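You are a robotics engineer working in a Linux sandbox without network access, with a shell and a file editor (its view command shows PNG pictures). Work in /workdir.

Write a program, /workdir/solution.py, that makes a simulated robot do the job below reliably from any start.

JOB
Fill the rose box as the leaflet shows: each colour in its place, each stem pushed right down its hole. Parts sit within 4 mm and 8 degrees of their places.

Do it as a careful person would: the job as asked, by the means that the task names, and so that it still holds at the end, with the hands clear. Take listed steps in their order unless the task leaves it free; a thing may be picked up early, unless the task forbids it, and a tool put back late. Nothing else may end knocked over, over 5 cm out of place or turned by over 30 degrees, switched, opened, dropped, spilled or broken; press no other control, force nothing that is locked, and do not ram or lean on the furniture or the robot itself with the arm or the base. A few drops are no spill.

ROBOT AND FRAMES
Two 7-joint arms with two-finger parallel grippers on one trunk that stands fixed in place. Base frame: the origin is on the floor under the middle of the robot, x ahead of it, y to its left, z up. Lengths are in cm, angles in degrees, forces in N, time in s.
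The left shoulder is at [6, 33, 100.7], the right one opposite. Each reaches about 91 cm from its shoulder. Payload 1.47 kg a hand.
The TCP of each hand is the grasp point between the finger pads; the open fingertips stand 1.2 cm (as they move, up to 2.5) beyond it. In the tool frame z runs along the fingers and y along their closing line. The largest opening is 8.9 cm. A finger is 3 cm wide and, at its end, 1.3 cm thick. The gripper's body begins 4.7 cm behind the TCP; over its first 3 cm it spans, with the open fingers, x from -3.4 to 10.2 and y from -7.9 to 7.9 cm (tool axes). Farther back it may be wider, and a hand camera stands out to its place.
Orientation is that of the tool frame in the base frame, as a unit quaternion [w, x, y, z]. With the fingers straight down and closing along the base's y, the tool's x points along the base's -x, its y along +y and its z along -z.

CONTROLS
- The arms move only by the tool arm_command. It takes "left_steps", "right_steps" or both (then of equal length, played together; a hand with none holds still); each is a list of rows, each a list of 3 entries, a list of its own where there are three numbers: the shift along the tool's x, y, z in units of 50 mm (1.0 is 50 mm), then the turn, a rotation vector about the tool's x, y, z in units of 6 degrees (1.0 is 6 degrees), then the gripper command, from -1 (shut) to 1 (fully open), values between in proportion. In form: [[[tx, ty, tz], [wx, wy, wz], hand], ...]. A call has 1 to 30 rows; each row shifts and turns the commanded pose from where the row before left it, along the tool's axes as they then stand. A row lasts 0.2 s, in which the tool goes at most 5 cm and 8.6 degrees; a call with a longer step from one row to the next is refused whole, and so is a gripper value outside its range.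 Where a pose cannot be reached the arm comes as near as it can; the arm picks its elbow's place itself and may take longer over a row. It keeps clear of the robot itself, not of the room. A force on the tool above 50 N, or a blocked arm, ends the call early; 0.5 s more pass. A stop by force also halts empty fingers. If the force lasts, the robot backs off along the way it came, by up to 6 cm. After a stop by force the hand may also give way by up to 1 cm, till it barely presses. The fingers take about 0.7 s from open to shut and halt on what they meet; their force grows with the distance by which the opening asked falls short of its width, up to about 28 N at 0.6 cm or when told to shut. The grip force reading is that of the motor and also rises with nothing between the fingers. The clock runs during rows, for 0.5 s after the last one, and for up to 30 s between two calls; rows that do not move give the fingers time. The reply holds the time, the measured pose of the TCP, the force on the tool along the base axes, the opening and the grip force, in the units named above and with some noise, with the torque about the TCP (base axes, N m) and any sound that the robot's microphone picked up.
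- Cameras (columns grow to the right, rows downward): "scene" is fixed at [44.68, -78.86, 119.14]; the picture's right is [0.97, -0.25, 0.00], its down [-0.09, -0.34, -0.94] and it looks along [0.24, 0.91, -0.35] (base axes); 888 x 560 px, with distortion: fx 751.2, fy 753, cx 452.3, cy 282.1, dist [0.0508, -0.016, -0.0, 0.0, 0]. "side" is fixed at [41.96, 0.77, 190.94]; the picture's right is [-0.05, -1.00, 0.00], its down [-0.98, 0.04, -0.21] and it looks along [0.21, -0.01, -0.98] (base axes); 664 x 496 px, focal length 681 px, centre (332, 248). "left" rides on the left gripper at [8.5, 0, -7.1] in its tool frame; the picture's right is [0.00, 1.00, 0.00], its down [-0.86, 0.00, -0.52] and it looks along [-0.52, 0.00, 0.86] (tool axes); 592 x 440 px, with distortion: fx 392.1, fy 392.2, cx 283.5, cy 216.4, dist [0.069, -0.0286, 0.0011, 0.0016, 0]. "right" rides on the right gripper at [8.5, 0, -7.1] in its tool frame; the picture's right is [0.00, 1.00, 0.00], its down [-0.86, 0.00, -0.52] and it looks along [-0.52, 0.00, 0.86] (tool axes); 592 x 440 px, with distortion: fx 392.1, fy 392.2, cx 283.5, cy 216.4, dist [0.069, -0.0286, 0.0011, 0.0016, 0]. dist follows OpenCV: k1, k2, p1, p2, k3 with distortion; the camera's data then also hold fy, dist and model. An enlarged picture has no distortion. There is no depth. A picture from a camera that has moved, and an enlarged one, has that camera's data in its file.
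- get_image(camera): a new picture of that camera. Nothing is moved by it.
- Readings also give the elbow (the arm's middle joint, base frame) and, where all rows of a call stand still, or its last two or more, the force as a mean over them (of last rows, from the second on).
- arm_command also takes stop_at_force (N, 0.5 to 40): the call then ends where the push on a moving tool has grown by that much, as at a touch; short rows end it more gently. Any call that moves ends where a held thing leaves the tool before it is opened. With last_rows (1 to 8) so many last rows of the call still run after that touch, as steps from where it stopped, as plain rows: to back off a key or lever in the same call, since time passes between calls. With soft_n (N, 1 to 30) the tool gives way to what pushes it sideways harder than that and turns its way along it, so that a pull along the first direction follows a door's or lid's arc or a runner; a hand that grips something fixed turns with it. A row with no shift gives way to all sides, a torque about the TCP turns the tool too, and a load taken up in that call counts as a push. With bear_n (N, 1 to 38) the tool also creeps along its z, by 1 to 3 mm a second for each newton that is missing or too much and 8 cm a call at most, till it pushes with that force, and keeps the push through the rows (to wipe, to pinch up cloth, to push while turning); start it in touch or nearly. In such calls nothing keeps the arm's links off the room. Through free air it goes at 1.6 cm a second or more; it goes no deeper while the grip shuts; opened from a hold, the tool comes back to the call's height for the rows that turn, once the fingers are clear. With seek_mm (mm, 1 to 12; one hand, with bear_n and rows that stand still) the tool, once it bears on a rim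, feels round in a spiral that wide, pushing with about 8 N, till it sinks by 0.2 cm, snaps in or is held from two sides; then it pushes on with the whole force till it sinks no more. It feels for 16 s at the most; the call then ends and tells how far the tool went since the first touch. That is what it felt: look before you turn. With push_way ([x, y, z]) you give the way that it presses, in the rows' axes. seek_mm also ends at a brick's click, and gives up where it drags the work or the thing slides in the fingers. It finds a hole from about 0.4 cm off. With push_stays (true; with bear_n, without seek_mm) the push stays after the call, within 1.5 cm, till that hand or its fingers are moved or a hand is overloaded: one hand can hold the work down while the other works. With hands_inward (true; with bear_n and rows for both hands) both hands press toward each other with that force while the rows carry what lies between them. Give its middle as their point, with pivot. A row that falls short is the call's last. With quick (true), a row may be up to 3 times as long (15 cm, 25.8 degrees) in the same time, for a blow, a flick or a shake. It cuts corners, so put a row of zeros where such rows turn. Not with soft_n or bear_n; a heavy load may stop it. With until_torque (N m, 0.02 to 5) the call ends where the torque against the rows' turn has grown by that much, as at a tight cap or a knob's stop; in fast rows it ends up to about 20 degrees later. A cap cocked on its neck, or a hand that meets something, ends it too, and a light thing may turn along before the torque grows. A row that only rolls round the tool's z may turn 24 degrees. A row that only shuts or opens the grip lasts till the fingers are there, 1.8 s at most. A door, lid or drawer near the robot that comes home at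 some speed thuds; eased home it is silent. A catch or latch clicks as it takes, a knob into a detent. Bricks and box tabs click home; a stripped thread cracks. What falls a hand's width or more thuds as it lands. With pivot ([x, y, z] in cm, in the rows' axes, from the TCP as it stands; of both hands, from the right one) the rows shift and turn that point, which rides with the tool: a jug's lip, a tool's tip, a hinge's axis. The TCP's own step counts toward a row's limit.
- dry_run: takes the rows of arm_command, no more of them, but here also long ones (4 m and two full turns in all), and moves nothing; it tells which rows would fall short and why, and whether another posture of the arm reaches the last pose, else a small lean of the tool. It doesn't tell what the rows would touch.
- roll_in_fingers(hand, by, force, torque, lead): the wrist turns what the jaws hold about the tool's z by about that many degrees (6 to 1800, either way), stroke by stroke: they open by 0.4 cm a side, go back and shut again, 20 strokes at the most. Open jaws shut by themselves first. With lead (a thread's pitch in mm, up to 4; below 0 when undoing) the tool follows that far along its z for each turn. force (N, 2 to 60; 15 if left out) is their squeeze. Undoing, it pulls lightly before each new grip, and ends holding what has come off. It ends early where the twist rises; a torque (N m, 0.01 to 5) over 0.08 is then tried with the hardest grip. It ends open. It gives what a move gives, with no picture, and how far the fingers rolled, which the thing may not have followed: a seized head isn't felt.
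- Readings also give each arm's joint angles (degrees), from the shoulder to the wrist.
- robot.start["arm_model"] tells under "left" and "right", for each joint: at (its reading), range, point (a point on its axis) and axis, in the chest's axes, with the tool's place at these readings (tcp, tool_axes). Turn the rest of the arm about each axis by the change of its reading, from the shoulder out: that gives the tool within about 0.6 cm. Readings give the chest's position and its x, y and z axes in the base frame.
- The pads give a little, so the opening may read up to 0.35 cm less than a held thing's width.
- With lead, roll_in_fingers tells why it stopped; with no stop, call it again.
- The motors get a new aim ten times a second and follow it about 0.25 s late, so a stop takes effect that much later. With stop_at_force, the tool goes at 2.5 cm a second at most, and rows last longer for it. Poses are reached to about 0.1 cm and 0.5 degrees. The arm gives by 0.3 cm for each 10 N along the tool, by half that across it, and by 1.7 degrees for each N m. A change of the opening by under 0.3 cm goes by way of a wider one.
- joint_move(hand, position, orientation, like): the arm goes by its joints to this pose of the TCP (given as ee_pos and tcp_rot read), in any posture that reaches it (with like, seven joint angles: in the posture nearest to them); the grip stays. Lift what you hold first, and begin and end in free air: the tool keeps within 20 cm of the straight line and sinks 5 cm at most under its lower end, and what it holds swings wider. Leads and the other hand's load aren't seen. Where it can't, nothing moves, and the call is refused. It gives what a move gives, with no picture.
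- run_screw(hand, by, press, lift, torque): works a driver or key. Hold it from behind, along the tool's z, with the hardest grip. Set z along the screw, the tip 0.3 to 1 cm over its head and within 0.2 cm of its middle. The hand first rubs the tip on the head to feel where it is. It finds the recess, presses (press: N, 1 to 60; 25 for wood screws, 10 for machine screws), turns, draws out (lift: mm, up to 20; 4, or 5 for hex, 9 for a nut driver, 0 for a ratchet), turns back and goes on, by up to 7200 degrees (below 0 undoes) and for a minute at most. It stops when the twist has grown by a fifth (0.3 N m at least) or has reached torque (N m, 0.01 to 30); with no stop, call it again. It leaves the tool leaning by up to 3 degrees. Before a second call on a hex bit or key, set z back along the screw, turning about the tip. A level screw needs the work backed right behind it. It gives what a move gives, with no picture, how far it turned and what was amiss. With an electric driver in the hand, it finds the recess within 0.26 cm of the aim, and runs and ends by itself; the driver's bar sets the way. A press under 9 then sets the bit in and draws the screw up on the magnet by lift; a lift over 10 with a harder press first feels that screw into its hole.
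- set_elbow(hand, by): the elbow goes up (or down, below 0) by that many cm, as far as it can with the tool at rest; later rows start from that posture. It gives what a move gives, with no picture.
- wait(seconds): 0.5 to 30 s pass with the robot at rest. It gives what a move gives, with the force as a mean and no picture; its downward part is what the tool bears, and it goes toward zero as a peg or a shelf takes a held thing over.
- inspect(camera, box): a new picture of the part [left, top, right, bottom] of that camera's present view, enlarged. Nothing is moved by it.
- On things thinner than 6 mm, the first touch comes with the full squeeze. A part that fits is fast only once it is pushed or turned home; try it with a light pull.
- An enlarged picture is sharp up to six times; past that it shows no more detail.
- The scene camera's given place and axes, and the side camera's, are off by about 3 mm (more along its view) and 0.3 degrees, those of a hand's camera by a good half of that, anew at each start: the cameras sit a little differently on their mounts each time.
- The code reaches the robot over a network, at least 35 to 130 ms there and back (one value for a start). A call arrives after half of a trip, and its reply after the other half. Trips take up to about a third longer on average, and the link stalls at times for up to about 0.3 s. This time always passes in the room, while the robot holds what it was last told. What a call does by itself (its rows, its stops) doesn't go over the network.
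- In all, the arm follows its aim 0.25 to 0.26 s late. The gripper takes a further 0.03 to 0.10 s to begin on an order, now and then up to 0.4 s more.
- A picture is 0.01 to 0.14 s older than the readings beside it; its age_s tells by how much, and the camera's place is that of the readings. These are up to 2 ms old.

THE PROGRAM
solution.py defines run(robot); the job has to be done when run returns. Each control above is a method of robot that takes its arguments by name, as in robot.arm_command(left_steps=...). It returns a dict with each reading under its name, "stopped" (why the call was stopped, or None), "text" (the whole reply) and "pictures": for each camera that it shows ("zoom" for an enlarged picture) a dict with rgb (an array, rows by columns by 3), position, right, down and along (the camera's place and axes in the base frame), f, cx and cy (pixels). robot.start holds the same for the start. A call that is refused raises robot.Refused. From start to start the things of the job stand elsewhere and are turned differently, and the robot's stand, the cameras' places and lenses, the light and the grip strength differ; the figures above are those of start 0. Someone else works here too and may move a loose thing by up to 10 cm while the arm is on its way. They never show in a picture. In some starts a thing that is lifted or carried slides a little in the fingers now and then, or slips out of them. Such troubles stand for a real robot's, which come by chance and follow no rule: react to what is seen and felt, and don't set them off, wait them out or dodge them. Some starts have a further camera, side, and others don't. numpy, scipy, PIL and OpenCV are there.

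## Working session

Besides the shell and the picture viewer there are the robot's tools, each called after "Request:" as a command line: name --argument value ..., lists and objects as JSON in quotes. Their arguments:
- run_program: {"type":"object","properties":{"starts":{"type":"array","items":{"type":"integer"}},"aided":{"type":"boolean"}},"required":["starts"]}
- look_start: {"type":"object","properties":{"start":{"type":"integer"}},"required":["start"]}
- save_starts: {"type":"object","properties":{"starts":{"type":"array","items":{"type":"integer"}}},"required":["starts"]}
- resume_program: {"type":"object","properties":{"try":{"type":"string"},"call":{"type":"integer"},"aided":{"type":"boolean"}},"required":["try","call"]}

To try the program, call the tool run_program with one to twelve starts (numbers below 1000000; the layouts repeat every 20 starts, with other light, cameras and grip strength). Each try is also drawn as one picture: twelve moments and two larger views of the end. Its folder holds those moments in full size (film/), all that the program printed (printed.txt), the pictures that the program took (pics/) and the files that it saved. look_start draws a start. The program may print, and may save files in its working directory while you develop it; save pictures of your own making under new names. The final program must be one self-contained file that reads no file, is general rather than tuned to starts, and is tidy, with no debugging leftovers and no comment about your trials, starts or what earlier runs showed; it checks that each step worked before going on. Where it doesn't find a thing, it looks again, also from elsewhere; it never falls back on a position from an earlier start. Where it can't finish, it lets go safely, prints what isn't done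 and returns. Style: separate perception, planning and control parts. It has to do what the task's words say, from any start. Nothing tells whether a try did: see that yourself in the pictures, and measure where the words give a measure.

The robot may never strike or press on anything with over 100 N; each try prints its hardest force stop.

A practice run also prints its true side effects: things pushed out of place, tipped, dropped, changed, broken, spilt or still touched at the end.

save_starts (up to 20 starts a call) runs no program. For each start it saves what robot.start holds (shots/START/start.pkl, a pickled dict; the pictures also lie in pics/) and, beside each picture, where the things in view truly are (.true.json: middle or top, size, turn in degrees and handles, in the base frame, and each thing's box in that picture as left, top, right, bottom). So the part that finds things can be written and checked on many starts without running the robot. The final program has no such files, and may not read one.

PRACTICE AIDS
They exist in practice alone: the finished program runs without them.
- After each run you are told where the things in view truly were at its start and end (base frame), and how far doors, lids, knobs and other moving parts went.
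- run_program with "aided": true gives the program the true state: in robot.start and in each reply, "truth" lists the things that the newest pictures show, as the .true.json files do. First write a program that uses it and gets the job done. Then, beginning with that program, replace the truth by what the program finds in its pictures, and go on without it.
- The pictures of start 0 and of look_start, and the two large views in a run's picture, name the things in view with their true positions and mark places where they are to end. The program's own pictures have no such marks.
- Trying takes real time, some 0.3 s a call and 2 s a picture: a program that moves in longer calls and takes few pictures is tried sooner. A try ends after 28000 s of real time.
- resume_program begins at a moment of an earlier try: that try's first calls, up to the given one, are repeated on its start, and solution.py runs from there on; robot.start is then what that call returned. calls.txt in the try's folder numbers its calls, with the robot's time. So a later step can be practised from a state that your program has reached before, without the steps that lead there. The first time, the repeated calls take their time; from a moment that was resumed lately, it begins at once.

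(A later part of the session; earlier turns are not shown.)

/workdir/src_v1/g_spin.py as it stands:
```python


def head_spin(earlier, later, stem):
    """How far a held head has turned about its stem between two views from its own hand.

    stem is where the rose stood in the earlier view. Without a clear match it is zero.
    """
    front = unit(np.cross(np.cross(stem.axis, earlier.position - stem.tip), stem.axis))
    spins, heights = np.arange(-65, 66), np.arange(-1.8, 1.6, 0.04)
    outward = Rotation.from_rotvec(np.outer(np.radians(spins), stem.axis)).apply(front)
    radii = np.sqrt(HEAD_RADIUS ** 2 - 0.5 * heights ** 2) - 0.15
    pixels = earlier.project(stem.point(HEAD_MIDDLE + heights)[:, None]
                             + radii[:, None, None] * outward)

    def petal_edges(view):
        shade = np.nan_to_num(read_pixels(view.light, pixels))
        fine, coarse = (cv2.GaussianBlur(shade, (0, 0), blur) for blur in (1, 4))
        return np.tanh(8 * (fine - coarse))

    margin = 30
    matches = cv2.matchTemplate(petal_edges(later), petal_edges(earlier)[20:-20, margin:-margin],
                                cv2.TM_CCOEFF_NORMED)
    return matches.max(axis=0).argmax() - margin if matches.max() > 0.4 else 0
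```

```bash
cd /workdir && cat src/e_leaflet.py src/f_stem.py src/g_spin.py src/g_tfallen.py
```

```text
# --------------------------------------------------------------------------------------------
# Perception: the leaflet
# --------------------------------------------------------------------------------------------

def green_panels(view):
    """The corners of each green quadrangle: upper left, upper right, lower right, lower left."""
    green = (view.tones[..., 0] < -0.3).astype(np.uint8)
    for contour in cv2.findContours(green, cv2.RETR_EXTERNAL, cv2.CHAIN_APPROX_SIMPLE)[0]:
        hull = cv2.convexHull(contour)
        corners = cv2.approxPolyDP(hull, 0.03 * cv2.arcLength(hull, True), True)[:, 0]
        if len(corners) == 4 and cv2.contourArea(hull) > 1500:
            rays = view.rays(corners)
            by_bearing = np.argsort(-np.arctan2(rays[:, 1], rays[:, 0]))
            left, right = (pair[np.argsort(-rays[pair, 2])] for pair in by_bearing.reshape(2, 2))
            yield corners[[left[0], right[0], right[1], left[1]]]


def read_panel(view, corners):
    """The colours of the roses if this panel shows the filled box from above, else None."""
    outline = FOAM_HALF * [[1, 1], [1, -1], [-1, -1], [-1, 1]]
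    warp = cv2.getPerspectiveTransform(np.float32(outline), np.float32(corners))

    def colours_at(points):
        return read_pixels(view.balanced, cv2.perspectiveTransform(points[None], warp)[0])

    paper = np.nanpercentile(colours_at(np.concatenate(
        [np.linspace(a, b, 20) for a, b in zip(outline * 1.2, np.roll(outline * 1.2, 1, 0))])),
        70, axis=0)
    pattern = []
    for hole in Box(np.zeros(3), 0).holes[:, :2]:
        drawn = colours_at(hole + 0.9 * DISC) / paper
        between = colours_at(hole + 0.55 * PITCH * circle(8)[1::2]) / paper
        if not (np.mean(tones_of(drawn)[:, 0] > -0.25) > 0.85
                and np.mean(tones_of(between)[:, 0] < -0.25) > 0.7):
            return None
        magenta, warmth, _ = tones_of(drawn.mean(axis=0))
        reddish = warmth - magenta / 3 > 0.21
        pattern.append("red" if reddish else "pink" if magenta > 0.18 else "white")
    return pattern


def read_leaflet(view):
    """The colour that belongs in each hole, or None if the plan isn't wholly in view."""
    patterns = (read_panel(view, corners) for corners in green_panels(view))
    return next((pattern for pattern in patterns if pattern), None)


# --------------------------------------------------------------------------------------------
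# Perception: a stem in the hand
# --------------------------------------------------------------------------------------------

def trace_stem(view, guess, step=0.05):
    """The stem near a guess as it appears in one view, at the guess's distance; or None."""
    side = unit(np.cross(guess.axis, guess.point(STEM_LENGTH / 2) - view.position))
    lengths, offsets = np.arange(-3, STEM_LENGTH + 2, step), np.arange(-3, 3, step)
    run = round(0.65 * STEM_LENGTH / step)
    beside = round(1.8 * STEM_RADIUS / step)

    def strip(slope):
        across = offsets + slope * (lengths[:, None] - STEM_LENGTH / 2)
        points = guess.point(lengths)[:, None] + across[..., None] * side
        green = np.nan_to_num(view.sample(view.leaf, points))
        level = cv2.blur(green, (5, 3))
        ridge = level - np.maximum(np.roll(level, beside, 1), np.roll(level, -beside, 1))
        return points, green, np.clip(ridge, 0, 0.5)

    def strength(slope):
        return cv2.blur(strip(slope)[2], (1, run), borderType=cv2.BORDER_CONSTANT)

    slope = max(np.arange(-0.6, 0.61, 0.04), key=lambda slope: strength(slope).max())
    points, green, ridge = strip(slope)
    strengths = strength(slope)[:, beside:-beside]
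    if strengths.max() < 0.22:
        return None
    row, column = np.add(np.unravel_index(strengths.argmax(), strengths.shape), (0, beside))
    on_stem = np.minimum(ridge[:, column] - 0.1, 4 * (green[:, column] - 0.5))
    first = row - np.cumsum(on_stem[row::-1]).argmax()
    last = row + np.cumsum(on_stem[row:]).argmax()
    rows = np.arange(first + round(0.5 / step), last)
    rows = rows[on_stem[rows] > 0]
    if len(rows) * step < 1:
        return None
    edges = np.gradient(green, axis=1)[rows, column - beside:column + beside + 1]
    rising, falling = (np.maximum(sign * edges, 1e-6) ** 2 for sign in (1, -1))
    places = np.arange(-beside, beside + 1) * step
    middles = (rising @ places / rising.sum(axis=1) + falling @ places / falling.sum(axis=1)) / 2
    line = least_squares(lambda line: np.polyval(line, rows - row) - middles, [0, 0],
                         loss="cauchy", f_scale=0.02, x_scale=[0.01, 1]).x
    tip, top = (points[end, column] + np.polyval(line, end - row) * side for end in (first, last))
    return Stem(tip - 0.15 * unit(top - tip), unit(top - tip))


def measure_stem(near_view, side_view, guess):
    """The stem where the planes in which two cameras see it meet; None if either misses it."""
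    traces = [trace_stem(view, guess) for view in (near_view, side_view)]
    if not all(traces):
        return None
    normals = [unit(np.cross(trace.axis, trace.tip - view.position))
               for trace, view in zip(traces, (near_view, side_view))]
    axis, sight = np.cross(*normals), traces[0].tip - near_view.position
    if min(abs(axis @ guess.axis), abs(unit(sight) @ normals[1])) < 0.15:
        return None
    distance = (side_view.position - near_view.position) @ normals[1] / (sight @ normals[1])
    stem = Stem(near_view.position + distance * sight, unit(axis * (axis @ guess.axis)))
    return stem if np.linalg.norm(stem.tip - guess.tip) < 5 else None


def head_spin(earlier, stem, later):
    """How far a held head has turned about its stem between two views from its own hand.

    stem is where the rose stood in the earlier view. Without a clear match it is zero.
    """
    front = unit(np.cross(np.cross(stem.axis, earlier.position - stem.tip), stem.axis))
    spins, heights = np.arange(-65, 66), np.arange(-1.8, 1.6, 0.04)
    outward = Rotation.from_rotvec(np.outer(np.radians(spins), stem.axis)).apply(front)
    radii = np.sqrt(HEAD_RADIUS ** 2 - 0.5 * heights ** 2) - 0.15
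    pixels = earlier.project(stem.point(HEAD_MIDDLE + heights)[:, None]
                             + radii[:, None, None] * outward)

    def petal_edges(view):
        shade = np.nan_to_num(read_pixels(view.light, pixels))
        fine, coarse = (cv2.GaussianBlur(shade, (0, 0), blur) for blur in (1, 4))
        return np.tanh(8 * (fine - coarse))

    margin = 30
    matches = cv2.matchTemplate(petal_edges(later), petal_edges(earlier)[20:-20, margin:-margin],
                                cv2.TM_CCOEFF_NORMED)
    return matches.max(axis=0).argmax() - margin if matches.max() > 0.4 else 0


# --------------------------------------------------------------------------------------------
# Perception: a rose that has fallen
# --------------------------------------------------------------------------------------------

def stem_cloud(views, low, high, random):
    """Points between two heights that are green, and narrowly so, in two views or more."""
    narrow = [cv2.morphologyEx(view.leaf * (view.light > -3), cv2.MORPH_TOPHAT, np.ones((31, 31)))
              for view in views]
    cloud = [np.zeros((0, 3))]
    for view, green in zip(views, narrow):
        solid = cv2.morphologyEx((green > 0.4).astype(np.uint8), cv2.MORPH_OPEN, np.ones((3, 3)))
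        pixels = random.permutation(np.argwhere(solid)[:, ::-1])[:1500]
        points = np.concatenate([view.on_level(pixels, z) for z in np.arange(low, high, 0.25)])
        if len(points):
            votes = sum(other.sample(image, points) > 0.4 for other, image in zip(views, narrow))
            cloud.append(points[votes >= 2])
    return np.concatenate(cloud)


def rose_scores(view, stems, colour):
    """How well a view shows a rose along each of many stems; little where it is out of sight."""
    heads = stems.point(HEAD_MIDDLE)
    sides = unit(np.cross(stems.axis, heads - view.position))
    greens = np.clip(-view.tones[..., 0], 0, 1.3)

    def green(lengths, offset=0.0):
        points = stems.point(np.array(lengths)) + offset * sides
        sight = unit(points - view.position)
        hidden = ((np.linalg.norm(np.cross(heads - points, sight), axis=-1) < 0.85 * HEAD_RADIUS)
                  & (np.sum((heads - points) * sight, axis=-1) < 0))
        return np.where(hidden, np.nan, view.sample(greens, points))

    lengths = np.linspace(0.4, STEM_LENGTH - 0.4, 12)
    inside = (green(lengths, -0.12) + green(lengths, 0.12)) / 2
    ridge = inside - np.fmax(green(lengths, -0.5), green(lengths, 0.5))
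    stem = np.nan_to_num(ramp(ridge, 0.05, 0.55) * ramp(inside, 0.35, 0.65), nan=0.2).mean(axis=0)
    under_head = [STEM_LENGTH + 0.3, STEM_LENGTH + 0.6]
    calyx = np.minimum(green(under_head, -0.45), green(under_head, 0.45))
    calyx = np.nan_to_num(ramp(calyx, 0.45, 0.9), nan=0.4).mean(axis=0)
    past_tip = seen_mean(ramp(green([-0.3, -0.7]), 0.4, 1.2), axis=0)
    magenta = view.sample(view.tones, round_points(view, heads, 1.7 * circle(12)))[..., 0]
    petals = np.abs(magenta + 0.1) < 0.35 if colour == "white" else magenta > 0.15
    return stem * (0.4 + 0.3 * calyx + 0.3 * petals.mean(axis=-1) - 0.15 * past_tip)


def find_fallen(views, colour, box, standing, least):
    """The stem of a loose rose in sight of several views, apart from standing heads; or None."""
    random = np.random.default_rng(0)
    cloud = stem_cloud(views, box.foam_z + TABLE_HEIGHT, box.foam_z + ROSE_LENGTH + 2, random)
    for head in standing:
        cloud = cloud[(level_distance(cloud, head) > HEAD_RADIUS) | (cloud[:, 2] > head[2])]
    if len(cloud) < 20:
        return None
    first, second = cloud[random.integers(len(cloud), size=(2, 400000))]
    spans = np.linalg.norm(second - first, axis=1)
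    pairs = np.flatnonzero((1.5 < spans) & (spans < STEM_LENGTH))[:15000]
    if not len(pairs):
        return None
    axes = unit(second[pairs] - first[pairs])
    slack = random.uniform(0, STEM_LENGTH + 1 - spans[pairs])
    stems = Stem(first[pairs] - slack[:, None] * axes, axes)
    for spread in (0.4, 0.3, 0.2, 0.12, 0.08, 0.04, 0):
        scores = np.mean([rose_scores(view, stems, colour) for view in views], axis=0)
        best = np.repeat(np.argsort(-scores)[:30], 40)
        tips, tops = (stems.point(length)[best] + random.normal(0, spread / 2, (len(best), 3))
                      for length in (0, STEM_LENGTH))
        axes = unit(tops - tips)
        stems = Stem(tips + axes * random.normal(0, spread, (len(best), 1)), axes)
    return Stem(stems.tip[0], stems.axis[0]) if scores.max() > least else None
```

```bash
cd /workdir && cat src/h_plan.py src/i_arm.py
```

```text
# --------------------------------------------------------------------------------------------
# Planning: where to look and how to carry
# --------------------------------------------------------------------------------------------

FILLING_ORDER = (1, 0, 2, 3, 6, 7, 5, 4)    # the far row first, as in the leaflet
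HAND_YAW = 47                   # the fingers close diagonally, between the neighbouring heads
HAND_LEAN = 15
GRIP_LENGTH = 9.2               # from the stem's tip to the TCP
VIEW_LIFT = 9.0                 # of the TCP over its grip, to look at a head
SAFE_HEIGHT = 19.0              # of the TCP, to move and turn freely
CARRY_HEIGHT = 6.0              # of a held stem's tip, to pass over heads
HOVER_HEIGHT = 2.0
APPROACH_OPENING, RELEASE_OPENING, PINCH_OPENING, WIDEST = 6.0, 5.6, 2.4, 8.9


@dataclass
class Scene:
    """What is known about the things on the table."""

    box: Box
    first_box: Box              # as it stood between the stands at the start
    pattern: tuple = ()
    stock: list = field(default_factory=list)       # the heads of the roses that stand ready
    stands: list = field(default_factory=list)      # each as a Box round its middle
    covered: list = field(default_factory=list)     # holes that show neither ring nor rose
    open_holes: list = field(default_factory=lambda: list(FILLING_ORDER))

    def side_of(self, point):
        return 1 if point[1] > self.box.middle[1] else -1

    @property
    def heads(self):
        seated = np.delete(self.box.seats, self.open_holes, axis=0)
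        return [*seated, *(head.middle for head in self.stock)]

    def lacks(self, colour):
        """Whether fewer roses of a colour stand ready than the open holes need."""
        needed = sum(self.pattern[number] == colour for number in self.open_holes)
        return sum(head.colour == colour for head in self.stock) < needed

    def note_stands(self):
        """Take the stands to be where the roses stand now."""
        for side in SIDES.values():
            middles = [head.middle for head in self.stock if self.side_of(head.middle) == side]
            if middles:
                self.stands.append(Box(np.mean(middles, axis=0), self.box.yaw))

    def carry_height(self, start, goal):
        """How high a held stem's tip travels: low, unless a head is or may be in the way."""
        path = np.linspace(start, goal, 50)
        clear = all(level_distance(path, head).min() > HEAD_RADIUS + 1 for head in self.heads)
        all_known = len(self.stock) + 1 >= len(self.open_holes)
        return HOVER_HEIGHT if clear and all_known else CARRY_HEIGHT

    def clearance(self, points, floor):
        """The least height of points over a floor and over the box, stands and heads on it."""
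        z = self.box.foam_z
        heights = np.full(points.shape[:-1], floor)
        for stand in self.stands:
            heights[stand.covers(points, STAND_HALF + 0.5)] = z + STAND_HEIGHT
        heights[self.box.covers(points, BOX_HALF + 0.3)] = z + RIM_HEIGHT
        heights[self.box.covers(points, FOAM_HALF - 0.3)] = z
        for head in self.heads:
            under = level_distance(points, head) < HEAD_RADIUS + 0.3
            heights[under] = head[2] + ROSE_LENGTH - HEAD_MIDDLE
        return np.min(points[..., 2] - heights, axis=0)


def pointing(yaw, lean):
    """The fingers down, then leaning toward a heading; the camera follows behind them."""
    return turn(UP, yaw) @ turn([0, 1, 0], -lean) @ np.diag([-1.0, 1.0, -1.0])


def side_pose(side, origin, x, y, z, yaw=HAND_YAW, lean=HAND_LEAN):
    """A pose given for the left hand, mirrored for the right one."""
    return Pose(origin + np.array([x, side * y, z], float), pointing(-side * yaw, lean))


def rest_pose(side):
    return side_pose(side, 0, 50, 30, 103)


def box_search_poses(side):
    return [side_pose(side, 0, *place) for place in
            [(60, 10, 102), (62, 8, 110, HAND_YAW, 10), (52, 10, 106), (66, 4, 106), (60, 20, 108)]]


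def calibration_poses(side, box):
    return [side_pose(side, box.middle, *place) for place in
            [(-3.5, 8, 19, 90, 0), (-7.5, 10, 21), (-1.5, 18, 19, 35, 30)]]


def leaflet_poses(side, box):
    return [side_pose(side, box.middle, *place) for place in
            [(-3, 20, 22, 35, 35), (-8, 14, 22, 35, 40), (-3, 26, 22, 50, 40)]]


def stand_poses(side, box):
    return [side_pose(side, box.middle, *place, lean=5) for place in
            [(-5.5, 26, 21), (-5.5, 28, 28), (-13, 32, 24), (1, 32, 24), (-10, 20, 24)]]


def half_box_pose(side, box):
    return side_pose(side, box.middle, -1, 7.5, 16, lean=5)


def watch_pose(side, box, number, attempt=0):
    """From here a hand's camera looks at a hole that the other hand works on."""
    aside = max(7, side * (box.holes[number] - box.middle)[1] + 10.2)
    return side_pose(side, box.middle, -13.4 - attempt, aside, 13.5 + attempt, lean=35)


def working_rotation(side, yaw):
    """The hand's orientation at a thing turned by yaw, as far as the wrist follows it."""
    return pointing(-side * np.clip(HAND_YAW - side * yaw, 36, 100), HAND_LEAN)


def grip_pose(side, middle, yaw):
    return Pose(middle + (GRIP_LENGTH - HEAD_MIDDLE) * UP, working_rotation(side, yaw))


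def upright_pose(held, rotation, tip):
    """The pose nearest to an orientation in which the held stem stands upright on a point."""
    rotation = turn_between(rotation @ held.axis, UP) @ rotation
    return Pose(tip - rotation @ held.tip, rotation)


def waiting_pose(side, held, box, aside, height=SAFE_HEIGHT - GRIP_LENGTH):
    """Holds a rose upright over the table, some way aside from the box's middle."""
    tip = side_pose(side, box.middle, 0, aside, height)
    return upright_pose(held, tip.rotation, tip.position)


# --------------------------------------------------------------------------------------------
# Planning: fetching back a fallen rose
# --------------------------------------------------------------------------------------------

SHOULDER = np.array([6.0, 33.0, 100.7])
ARM_LENGTH, WRIST_OFFSET, TOOL_LENGTH = 64.9, 7.6, 24.7
CAMERA_PLACE, CAMERA_AIM = np.array([8.5, 0, -7.1]), np.array([-0.52, 0, 0.86])     # tool's frame
READY_JOINTS = [10, 0, -10, 90, 0, 70]
PINCH_LENGTH = 2.1              # from the stem's tip to where the fingers pinch it
TAKER_LEAN = 28                 # of the fingers against the stem, as they take a head over


def from_shoulder(side, pose):
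    """The way from the shoulder to the wrist's last joint, in the tool's axes."""
    return (pose.backed(TOOL_LENGTH).position - SHOULDER * [1, side, 1]) @ pose.rotation


def spare_reach(side, pose):
    x, y, z = from_shoulder(side, pose)
    return ARM_LENGTH - np.hypot(np.hypot(x, y) - WRIST_OFFSET, z)


def posture(side, pose):
    """Joint angles near to those that give a pose with the elbow up."""
    x, y, _ = from_shoulder(side, pose)
    return [*READY_JOINTS, float(np.clip(side * np.degrees(np.arctan2(y, x)), -165, 165))]


def fallen_guesses(place, box):
    """Where to look for a lost rose: at a place, then all over the table, the nearest first."""
    spots = [[x, side * y] for side in SIDES.values() for x, y in
             [(46, 10), (46, 32), (46, 54), (66, 5), (66, 32), (66, 54), (82, 14), (82, 38)]]
    guesses = [Stem(at_height(spot, box.foam_z + STEM_LENGTH), -UP) for spot in [place, *spots]]
    guesses += [Stem(box.middle + [-2.5, side * (BOX_HALF[1] + GAP / 2), BOARD_HEIGHT + 1.5],
                     heading(box.yaw)) for side in SIDES.values()]
    return sorted(guesses, key=lambda guess: level_distance(guess.tip, place))


def stem_poses(side, stem, scene):
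    """Three poses, well apart, that show a stem from its side and past all that stands near."""
    middle = stem.point(STEM_LENGTH / 2)
    ranked = []
    for x, y, yaw, lean in product(range(-16, 7, 2), range(-12, 15, 2), (36, 60), (0, 15)):
        pose = side_pose(side, at_height(middle, scene.box.foam_z), x, y, 15, yaw, lean)
        camera = pose.position + pose.rotation @ CAMERA_PLACE
        sight = middle - camera
        off_centre = angle_between(sight, pose.rotation @ CAMERA_AIM)
        if off_centre < 20 and spare_reach(side, pose) > 0:
            lines = np.linspace(stem.point(np.arange(0.5, STEM_LENGTH)), camera, 30)[1:]
            in_sight = np.mean(scene.clearance(lines, -np.inf) > 0)
            broadside = min(np.linalg.norm(np.cross(unit(sight), stem.axis)), 0.6)
            merit = in_sight + broadside - (np.linalg.norm(sight) + off_centre) / 100
            ranked.append((merit, sight, pose))
    chosen = []
    for _, sight, pose in sorted(ranked, key=lambda choice: -choice[0]):
        if all(angle_between(sight, other) > 18 for other, _ in chosen):
            chosen.append((sight, pose))
    return [pose for _, pose in chosen[:3]]


def hand_outline(opening):
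    """Points on the fingers and, with a margin, on the body and wrist; in the tool's frame."""
    fingers = [(x, side * (opening / 2 + thickness * share), z)
               for z, thickness in [(2.4, 1.3), (0, 1.8), (-2, 3.5)]
               for x, side, share in product((-1.5, 0, 1.5), (-1, 1), (0, 0.5, 1))]
    body = product(np.linspace(-3.4, 10.2, 8), np.linspace(-7.9, 7.9, 9), (-3.9, -8))
    wrist = [(*point, z) for point in 6 * circle(16) for z in (-12, -17, -22)]
    return np.array([*fingers, *body, *wrist])


def fallen_grips(stem):
    """Poses and openings to grip a loose rose by its head or to pinch its stem."""
    for lean, yaw in [(0, 0), *product(range(8, 57, 8), range(0, 360, 20))]:
        fingers = pointing(yaw, lean)[:, 2]
        angle = angle_between(fingers, stem.axis)
        if 7 < angle < 128:
            position, opening = stem.point(PINCH_LENGTH) - 1.7 * fingers, PINCH_OPENING
        elif 147 < angle < 168:
            position, opening = stem.point(HEAD_MIDDLE) - 1.3 * fingers, APPROACH_OPENING
        else:
            continue
        # The camera goes toward the tip, unless the fingers lean well away from the head.
        for camera_side in (1, -1) if angle < 80 else (1,):
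            closing = camera_side * unit(np.cross(stem.axis, fingers))
            yield Pose(position, np.c_[np.cross(closing, fingers), closing, fingers]), opening


def plan_fallen_grips(stem, scene):
    """The sides, poses and openings of the grips that are free and in reach, the best first."""
    z = scene.box.foam_z
    floor = np.clip(stem.point(HEAD_MIDDLE)[2] - HEAD_RADIUS, z + TABLE_HEIGHT, z + BOARD_HEIGHT)
    ranked = []
    for grip, opening in fallen_grips(stem):
        outline = hand_outline(opening) @ grip.rotation.T
        swept = np.concatenate([outline + grip.backed(way).position for way in (0, 2, 4)])
        room = scene.clearance(swept, floor)
        for side in SIDES.values():
            reach = min(spare_reach(side, grip), spare_reach(side, grip.at_height(z + SAFE_HEIGHT)))
            if room > -0.2 and reach > 0.5:
                merit = (min(room, 0.7) + min(reach, 6) / 10 - grip.rotation[2, 2]
                         + 0.3 * (opening == APPROACH_OPENING)
                         - 0.5 * (abs(posture(side, grip)[6]) > 160))
                ranked.append((merit, side, grip, opening))
    return [choice[1:] for choice in sorted(ranked, key=lambda choice: -choice[0])]


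def handover_poses(side, held, box):
    """The hands lean toward each other: one holds a rose by its stem, one takes its head."""
    lean = (180 - angle_between(held.axis, [0, 0, 1]) + TAKER_LEAN) / 2
    head = box.middle + [-3, -2.5 * side, SAFE_HEIGHT + 4]
    camera_side = -np.sign(held.axis[0])
    giving, taking = pointing(-90 * side * camera_side, lean * camera_side), pointing(90 * side, lean)
    return Pose(head - giving @ held.point(HEAD_MIDDLE), giving), Pose(head, taking).backed(0.9)


# --------------------------------------------------------------------------------------------
# Control: one arm
# --------------------------------------------------------------------------------------------

ROW_SHIFT, ROW_TURN, MOST_ROWS = 5.0, 6.0, 30
TOUCH_FORCE, PUSH_FORCE = 5, 12


class Arm:
    """An arm with its gripper and camera. aim is the pose that its next rows start from."""

    def __init__(self, robot, hand):
        self.robot, self.hand, self.side = robot, hand, SIDES[hand]
        self.mount, self.white = np.zeros(6), None
        self.grip = 1.0
        self.held = None        # the stem of the gripped rose, in the tool's frame
        self.refuge = None      # the pose in which that rose can be put down again
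        self._read(robot.start)
        self.aim = self.pose

    def _read(self, reply):
        rotation = Rotation.from_quat(np.roll(reply[f"{self.hand}_tcp_rot"], -1)).as_matrix()
        self.pose = Pose(np.array(reply[f"{self.hand}_ee_pos"], float), rotation)
        self.force = np.array(reply[f"{self.hand}_ft_force"], float)
        self.opening = reply[f"{self.hand}_opening"]
        self.stopped = bool(reply.get("stopped"))

    def _call(self, control, **arguments):
        try:
            self._read(control(**arguments))
        except self.robot.Refused:
            self.stopped = True

    def _play(self, rows, **options):
        self._call(self.robot.arm_command, **{f"{self.hand}_steps": rows}, **options)

    def _still(self):
        return [[[0, 0, 0], [0, 0, 0], self.grip]]

    def _rows(self, goal, step):
        shift = goal.position - self.aim.position
        spin = Rotation.from_matrix(self.aim.rotation.T @ goal.rotation).as_rotvec(degrees=True)
        count = int(max(np.linalg.norm(shift) / step, np.linalg.norm(spin) / 8)) + 1
        turned = Rotation.from_rotvec(np.outer(np.arange(count) / count, spin), degrees=True)
        shifts = turned.inv().apply(shift @ self.aim.rotation) / count / ROW_SHIFT
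        return [[row.tolist(), (spin / count / ROW_TURN).tolist(), self.grip] for row in shifts]

    def move(self, goal, step=4.0, force=None):
        """Go straight to a pose, gently and only up to a force if given. True if it got there."""
        distance = np.linalg.norm(goal.position - self.aim.position)
        rows = self._rows(goal, 0.5 if force else step) + self._still()
        for first in range(0, len(rows), MOST_ROWS):
            self._play(rows[first:first + MOST_ROWS], **({"stop_at_force": force} if force else {}))
            if self.stopped:
                break
        error = self.pose.position - goal.position
        if self.stopped or np.linalg.norm(error) > 1.5:
            self.aim = self.pose
            return False
        # Each move lands with its own scatter, so only a share of the error is taken as drift.
        share = 0 if np.linalg.norm(self.force) > 2 else 0.45 if distance < 5 else 0.15
        self.aim = Pose(goal.position + share * error, goal.rotation)
        return True

    def swing(self, goal):
        """Go to a pose by the joints, if need be by way of the resting pose. True if it got there."""
        return self._swing(goal) or self._swing(rest_pose(self.side)) and self._swing(goal)

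    def _swing(self, goal):
        quaternion = np.roll(Rotation.from_matrix(goal.rotation).as_quat(), 1)
        self._call(self.robot.joint_move, hand=self.hand, position=goal.position.tolist(),
                   orientation=quaternion.tolist(), like=posture(self.side, goal))
        self.aim = self.pose if self.stopped else goal
        return not self.stopped

    def feel_for_hole(self):
        """Circle with the held stem's tip on what it touches, till it sinks into a hole."""
        self._play(self._still(), bear_n=TOUCH_FORCE, seek_mm=8,
                   push_way=(-UP @ self.aim.rotation).tolist())
        self.aim = self.pose

    def rise(self, z):
        if self.aim.position[2] < z:
            self.move(self.aim.at_height(z), step=2)

    def retire(self):
        """Go up and then to the resting pose, out of the other arm's way."""
        rest = rest_pose(self.side)
        if np.linalg.norm(self.aim.position - rest.position) > 1:
            self.rise(rest.position[2] - 3)
            if not self._swing(rest):
                self.move(rest)

    def set_opening(self, width, wait=True):
        self.grip = float(np.clip(2 * width / WIDEST - 1, -1, 1))
        if wait:
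            self._play(self._still())

    def take(self, stem, refuge):
        """Shut the fingers on a rose; they open again if what they meet has the wrong width."""
        before = self.opening
        self.set_opening(0)
        self.held, self.refuge = self.pose.to_tool(stem), refuge
        width = 2 * (HEAD_RADIUS if before > 2 * HEAD_RADIUS else STEM_RADIUS)
        if not self.holds or abs(self.opening - width) > 1:
            self.set_opening(before)

    @property
    def holds(self):
        return self.grip == -1 and self.opening > 0.1

    @property
    def stem(self):
        return self.pose.to_room(self.held)

    def look(self):
        picture = self.robot.get_image(camera=self.hand)["pictures"][self.hand]
        return View(picture, self.mount, self.white)

    def look_from(self, pose):
        self.move(pose)
        return self.look()

    def look_closely(self, point):
        """An enlarged view round a point; the whole view if the point is at or past its edge."""
        view = self.look()
        size = np.array(view.rgb.shape[1::-1])
        middle = view.project(point)
        if not np.all((0 < middle) & (middle < size)):
            return view
        corner = np.clip(middle - size / 6, 0, size * 2 / 3)
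        box = np.r_[corner, corner + size / 3].astype(int).tolist()
        return View(self.robot.inspect(camera=self.hand, box=box)["pictures"]["zoom"],
                    self.mount, self.white)
```

```bash
cd /workdir && cat src/j_job.py
```

```text
# --------------------------------------------------------------------------------------------
# Control: looking round
# --------------------------------------------------------------------------------------------

class Trouble(Exception):
    """A step did not work."""


class Scout:
    """Moves the hands' cameras about to find the things and keep the scene up to date."""

    def __init__(self, arms):
        self.arms = arms
        self.scene = None

    def survey(self):
        for arm in self.arms.values():
            arm.retire()
        box = self.search_box(self.arms.values())
        views = []
        for arm in sorted(self.arms.values(), key=lambda arm: abs(arm.aim.position[1])):
            poses = calibration_poses(arm.side, box) + stand_poses(arm.side, box)[:1]
            views += [(arm.hand, arm.look_from(pose)) for pose in poses]
        box, mounts = calibrate(views, box)
        self.scene = Scene(box, box)
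        for arm in self.arms.values():
            arm.mount = mounts[arm.hand]
            arm.white = np.median([view.white for hand, view in views if hand == arm.hand], axis=0)
            self.count_stand(arm, arm.look())
        self.scene.note_stands()
        self.scene.pattern = self.search_leaflet([view for _, view in views])
        return self.scene

    def search_box(self, arms):
        for poses in zip(*(box_search_poses(arm.side) for arm in arms)):
            for arm, pose in zip(arms, poses):
                view = arm.look_from(pose)
                z = self.scene.box.foam_z if self.scene else foam_height(view)
                box = z and find_box(view, z)
                if box:
                    return box
                arm.retire()
        raise Trouble("the box was not found")

    def search_leaflet(self, views):
        readings = [read_leaflet(view) for view in views]
        for arm in self.arms.values():
            for pose in leaflet_poses(arm.side, self.scene.box):
                if not any(readings):
                    readings.append(read_leaflet(arm.look_from(pose)))
                    arm.retire()
        if not any(readings):
            raise Trouble("the leaflet could not be read")
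        return Counter(tuple(reading) for reading in readings if reading).most_common(1)[0][0]

    def look_at_head(self, arm, middle):
        """The head that a hand sees below it where one should stand, or None."""
        view, box = arm.look(), self.scene.box
        if not box.covers(middle):
            return next(iter(find_heads(view, middle, 2.0, least=0.55)), None)
        self.scene.box = fit_box(view, box) or box
        return seated_head(view, self.scene.box, level_distance(box.holes, middle).argmin())

    def count_stand(self, arm, view):
        """Note anew the roses that stand beside the box on an arm's side."""
        scene = self.scene

        def beside_box(head):
            return (scene.side_of(head.middle) == arm.side
                    and not scene.box.covers(head.middle, BOX_HALF + 1.5))

        around = at_height(arm.pose.position + 4 * heading(-arm.side * HAND_YAW),
                           scene.box.foam_z + STAND_TIP_HEIGHT + HEAD_MIDDLE)
        scene.stock = ([head for head in scene.stock if not beside_box(head)]
                       + [head for head in find_heads(view, around, 16) if beside_box(head)])

    def count_all(self):
        """Note anew the roses in the stands and in the box's open holes."""
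        scene = self.scene
        scene.stock, scene.covered = [], []
        for arm in self.arms.values():
            self.arms[-arm.side].retire()
            view = arm.look_from(half_box_pose(arm.side, scene.box))
            scene.box = fit_box(view, scene.box) or scene.box
            empty, _ = match_holes(view, scene.box, 0.8)
            for number in scene.open_holes:
                if scene.side_of(scene.box.holes[number]) == arm.side and number not in empty:
                    head = seated_head(view, scene.box, number)
                    if head:
                        scene.stock.append(head)
                    else:
                        scene.covered.append(number)
            self.count_stand(arm, arm.look_from(stand_poses(arm.side, scene.first_box)[0]))

    def choose_rose(self, number):
        """The nearest rose of a hole's colour, looking again if none is known on its side."""
        scene = self.scene
        hole = scene.box.holes[number]
        for side in (scene.side_of(hole), -scene.side_of(hole)):
            for pose in [None] + stand_poses(side, scene.first_box):
                if pose:
                    self.count_stand(self.arms[side], self.arms[side].look_from(pose))
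                heads = [head for head in scene.stock if head.colour == scene.pattern[number]
                         and scene.side_of(head.middle) == side]
                if heads:
                    return min(heads, key=lambda head: level_distance(head.middle, hole))
        return None

    def look_for_fallen(self, stem, colour):
        """The stem of a loose rose near a guess, checked by a second look straight at it."""
        scene = self.scene
        for least in (0.36, 0.5):
            arm = self.arms[scene.side_of(stem.tip)]
            self.arms[-arm.side].retire()
            views = [arm.look_from(pose) for pose in stem_poses(arm.side, stem, scene)]
            stem = find_fallen(views, colour, scene.box, scene.heads, least)
            if not stem:
                return None
        return stem

    def search_lost(self, place, colour):
        """The stem of a rose that got away; None if it stands in a hole or is not found."""
        first, *others = fallen_guesses(place, self.scene.box)
        stem = self.look_for_fallen(first, colour)
        if not stem:
            self.count_all()
        for guess in others:
            if stem or not self.scene.lacks(colour):
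                break
            stem = self.look_for_fallen(guess, colour)
        return stem


# --------------------------------------------------------------------------------------------
# Control: the job
# --------------------------------------------------------------------------------------------

TRIES = 4
ATTEMPTS = 8
MOST_TWIST = 11                 # more would bring the fingers against the neighbouring heads


class Job:
    def __init__(self, arms):
        self.arms = arms
        self.scout = Scout(arms)
        self.scene = self.scout.survey()
        self.marks = {}         # by hole and side: a view of the first grip, and the stem in it
        self.lost_at = None     # where the rose in work got away
        self.last_seen = {}     # by colour: where to look again for one that was not fetched back

    def lost(self, place, what):
        self.lost_at = place
        return Trouble(what)

    def carry(self, arm, goal, step=3.0, force=None):
        arrived = arm.move(goal, step, force)
        self.check_hold(arm)
        return arrived

    def check_hold(self, arm):
        if not arm.holds:
            raise self.lost(arm.pose.position, "the rose slipped out of the fingers")

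    def let_go(self, arm):
        arm.set_opening(RELEASE_OPENING if arm.opening > PINCH_OPENING else PINCH_OPENING)
        arm.rise(self.scene.box.foam_z - STEM_LENGTH + GRIP_LENGTH + VIEW_LIFT)

    # ---- Picking

    def pick(self, head, number):
        """Grip a standing rose, with the other hand ready to watch. Gives the arm."""
        scene = self.scene
        arm = self.arms[scene.side_of(head.middle)]
        yaw = (scene.box if scene.box.covers(head.middle) else scene.first_box).yaw
        scene.stock = [other for other in scene.stock if other is not head]
        arm.set_opening(APPROACH_OPENING, wait=False)
        arm.move(grip_pose(arm.side, head.middle, yaw).raised(VIEW_LIFT))
        self.watch(arm, number)
        seen = self.scout.look_at_head(arm, head.middle)
        if not seen or seen.colour != head.colour:
            raise self.lost(head.middle, f"the {head.colour} rose is no longer where it stood")
        grip = grip_pose(arm.side, seen.middle, yaw)
        if (arm.move(grip.raised(4.5)) and arm.move(grip.raised(0.5), force=TOUCH_FORCE)
                and arm.move(grip)):
            arm.take(Stem(arm.pose.position - GRIP_LENGTH * UP, UP), refuge=grip)
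        if not arm.holds:
            raise self.lost(head.middle, f"the {head.colour} rose could not be gripped")
        if (number, arm.side) not in self.marks:
            self.marks[number, arm.side] = arm.look(), arm.stem
        return arm

    def watch(self, arm, number, attempt=0):
        watcher = self.arms[-arm.side]
        watcher.set_opening(WIDEST, wait=False)
        watcher.move(watch_pose(watcher.side, self.scene.box, number, attempt))

    # ---- Placing

    def tip_pose(self, arm, number, height):
        """The pose that holds the stem upright with its tip at a height over its hole."""
        box = self.scene.box
        return upright_pose(arm.held, working_rotation(arm.side, box.yaw),
                            box.holes[number] + height * UP)

    def depth(self, arm):
        return self.scene.box.foam_z - arm.stem.tip[2]

    def lift(self, arm, height):
        if height + self.depth(arm) > 0.3:
            self.carry(arm, arm.aim.raised(height + self.depth(arm)), step=1.5)

    def bring_over(self, arm, number):
        height = self.scene.carry_height(arm.stem.tip, self.scene.box.holes[number])
        self.lift(arm, height)
        self.carry(arm, self.tip_pose(arm, number, height))

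    def follow_box(self, arm):
        """Take the rose aside while the other hand finds where the box stands now."""
        self.lift(arm, CARRY_HEIGHT)
        self.carry(arm, waiting_pose(arm.side, arm.held, self.scene.first_box, 30))
        self.scene.box = self.scout.search_box([self.arms[-arm.side]])
        self.arms[-arm.side].retire()

    def sight_stem(self, arm, number):
        """Hold the stem close over its hole and measure how it lies in the fingers."""
        for _ in range(TRIES):
            goal = self.tip_pose(arm, number, HOVER_HEIGHT)
            if np.linalg.norm(goal.position - arm.aim.position) > 0.5:
                if not self.carry(arm, goal, force=TOUCH_FORCE):
                    return False
            near = arm.look()
            box = fit_box(near, self.scene.box)
            if not box:
                self.follow_box(arm)
                return False
            self.scene.box = box
            side = self.arms[-arm.side].look_closely(box.holes[number] + 3.5 * UP)
            guess = arm.stem
            stem = measure_stem(*(anchored(view, box, number) or view for view in (near, side)), guess)
            if not stem:
                self.carry(arm, arm.aim)
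                return False
            arm.held = arm.pose.to_tool(stem)
            if np.linalg.norm(stem.tip - guess.tip) < 0.6 and angle_between(stem.axis, guess.axis) < 3:
                return True
        return False

    def insert(self, arm, number):
        """Feel the stem into its hole. Tells whether it went in."""
        for height in (1.2, 0.7):
            self.carry(arm, self.tip_pose(arm, number, height))
        self.carry(arm, self.tip_pose(arm, number, -2), force=TOUCH_FORCE)
        return self.depth(arm) > 1.2

    def place(self, arm, number):
        """Get the held rose's stem into its hole, unless it stands there already."""
        if level_distance(arm.stem.tip, self.scene.box.holes[number]) < 1:
            return
        for attempt in range(TRIES):
            if attempt:
                self.watch(arm, number, attempt)
            self.bring_over(arm, number)
            if self.sight_stem(arm, number) and self.insert(arm, number):
                return
        raise Trouble("the stem did not find its hole")

    def push_home(self, arm, number):
        """Push the stem right down and turn back any spin. Tells whether both are done."""
        free = self.carry(arm, self.tip_pose(arm, number, -STEM_LENGTH - 1.5), force=PUSH_FORCE)
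        home = not free and self.depth(arm) > STEM_LENGTH - 0.6
        spin = head_spin(*self.marks[number, arm.side], arm.look())
        if abs(spin) > 2:
            twist = turn(UP, -np.clip(spin, -MOST_TWIST, MOST_TWIST))
            self.carry(arm, Pose(arm.aim.position, twist @ arm.aim.rotation))
        return home and abs(spin) <= MOST_TWIST

    def confirm(self, arm, number):
        """The head in a hole, as the hand sees it from above."""
        seat = self.scene.box.seats[number]
        head = self.scout.look_at_head(arm, seat)
        if not head or head.colour != self.scene.pattern[number]:
            raise self.lost(seat, "the rose is not seen in its hole")
        return head

    # ---- A rose that got away

    def pick_fallen(self, stem):
        """Grip a loose rose wherever there is room, and lift it. Gives the arm."""
        safe = self.scene.box.foam_z + SAFE_HEIGHT
        for side, grip, opening in plan_fallen_grips(stem, self.scene)[:3 * TRIES]:
            arm = self.arms[side]
            self.arms[-side].retire()
            arm.set_opening(opening)
            arm.rise(safe)
            if arm.swing(grip.backed(4).at_height(safe)):
                break
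        else:
            raise Trouble("the fallen rose is out of the fingers' reach")
        if arm.move(grip.backed(4), force=TOUCH_FORCE) and not arm.move(grip, force=TOUCH_FORCE):
            arm.move(arm.aim.backed(0.2))
        if np.linalg.norm(arm.pose.position - grip.position) < 0.7:
            arm.take(stem, refuge=grip)
        if not arm.holds:
            raise self.lost(stem.tip, "the fallen rose could not be gripped")
        self.carry(arm, arm.aim.at_height(safe), step=1.5)
        return arm

    def hand_over(self, giver):
        """Let the other hand take by its head a rose that is held by its stem. Gives that arm."""
        taker, box = self.arms[-giver.side], self.scene.box
        giving, taking = handover_poses(giver.side, giver.held, box)
        taker.set_opening(WIDEST)
        ready = giver.swing(giving) and giver.move(giving)
        self.check_hold(giver)
        if (ready and taker.swing(taking.backed(9)) and taker.move(taking.backed(5))
                and taker.move(taking, force=TOUCH_FORCE)):
            held = taking.to_tool(giver.stem)
            taker.take(giver.stem, refuge=waiting_pose(taker.side, held, box, 42, TABLE_HEIGHT))
        if not taker.holds:
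            taker.move(taker.aim.backed(9))
            raise self.lost(taking.position, "the other hand did not get the rose")
        giver.set_opening(PINCH_OPENING)
        giver.move(giver.aim.backed(9))
        giver.retire()
        return taker

    def recover(self, number):
        """Find the rose that got away and, if it has fallen over, stand it in its hole."""
        place, colour = self.lost_at, self.scene.pattern[number]
        self.lost_at = None
        stem = self.scout.search_lost(place, colour)
        self.last_seen[colour] = stem.tip if stem else place
        if stem:
            arm = self.pick_fallen(stem)
            self.scene.covered = []
            if arm.opening < PINCH_OPENING:
                arm = self.hand_over(arm)
            arm.swing(waiting_pose(arm.side, arm.held, self.scene.box, 12))
            self.check_hold(arm)
            self.watch(arm, number)
            self.place(arm, number)
            self.let_go(arm)
            self.scene.stock.append(Head(self.scene.box.seats[number], colour))
        for arm in self.arms.values():
            arm.retire()

    def put_down(self, arm):
        """Lower a held rose where it came from, till it rests on something, and let it go."""
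        safe = self.scene.box.foam_z + SAFE_HEIGHT
        arm.rise(safe)
        self.arms[-arm.side].retire()
        arm.swing(arm.refuge.at_height(safe))
        floor = arm.refuge.position[2]
        arm.move(arm.aim.at_height(floor - 0.5), force=TOUCH_FORCE)
        if arm.holds and arm.pose.position[2] > floor + 2:
            arm.feel_for_hole()
            arm.move(arm.aim.at_height(floor - 0.5), force=TOUCH_FORCE)
        self.lost_at = arm.pose.position
        self.let_go(arm)

    def free_hands(self):
        """Put down a rose that is still held, and bring the open hands up clear of everything."""
        for arm in self.arms.values():
            if arm.holds:
                self.put_down(arm)
            arm.rise(self.scene.box.foam_z + SAFE_HEIGHT - 4)
            arm.set_opening(WIDEST)

    # ---- The whole

    def fill(self, number):
        """Work on a hole till its rose is home, starting afresh after each step that fails."""
        colour = self.scene.pattern[number]
        self.lost_at = self.last_seen.get(colour) if self.scene.lacks(colour) else None
        for _ in range(ATTEMPTS):
            try:
                if self.lost_at is not None:
                    self.recover(number)
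                if number in self.scene.covered:
                    print(f"Hole {number + 1}: something covers it.")
                    break
                head = self.scout.choose_rose(number)
                if not head:
                    print(f"Hole {number + 1}: no {colour} rose was found.")
                    break
                arm = self.pick(head, number)
                self.place(arm, number)
                done = self.push_home(arm, number)
                self.let_go(arm)
                head = self.confirm(arm, number)
                if done:
                    return True
                self.scene.stock.append(head)
            except Trouble as trouble:
                print(f"Hole {number + 1}: {trouble}.")
                self.free_hands()
        return False

    def fill_all(self):
        """Fill the holes in their order, then try once more those that failed."""
        for number in 2 * FILLING_ORDER:
            if number in self.scene.open_holes and self.fill(number):
                self.scene.open_holes.remove(number)


def run(robot):
    arms = {side: Arm(robot, hand) for hand, side in SIDES.items()}
    job = None
    try:
        job = Job(arms)
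        job.fill_all()
    except Trouble as trouble:
        print(f"Given up: {trouble}.")
    for arm in arms.values():
        arm.retire()
    undone = job.scene.open_holes if job else FILLING_ORDER
    if undone:
        print("Not done: holes", ", ".join(str(number + 1) for number in sorted(undone)))
    else:
        print("The box is filled.")
```

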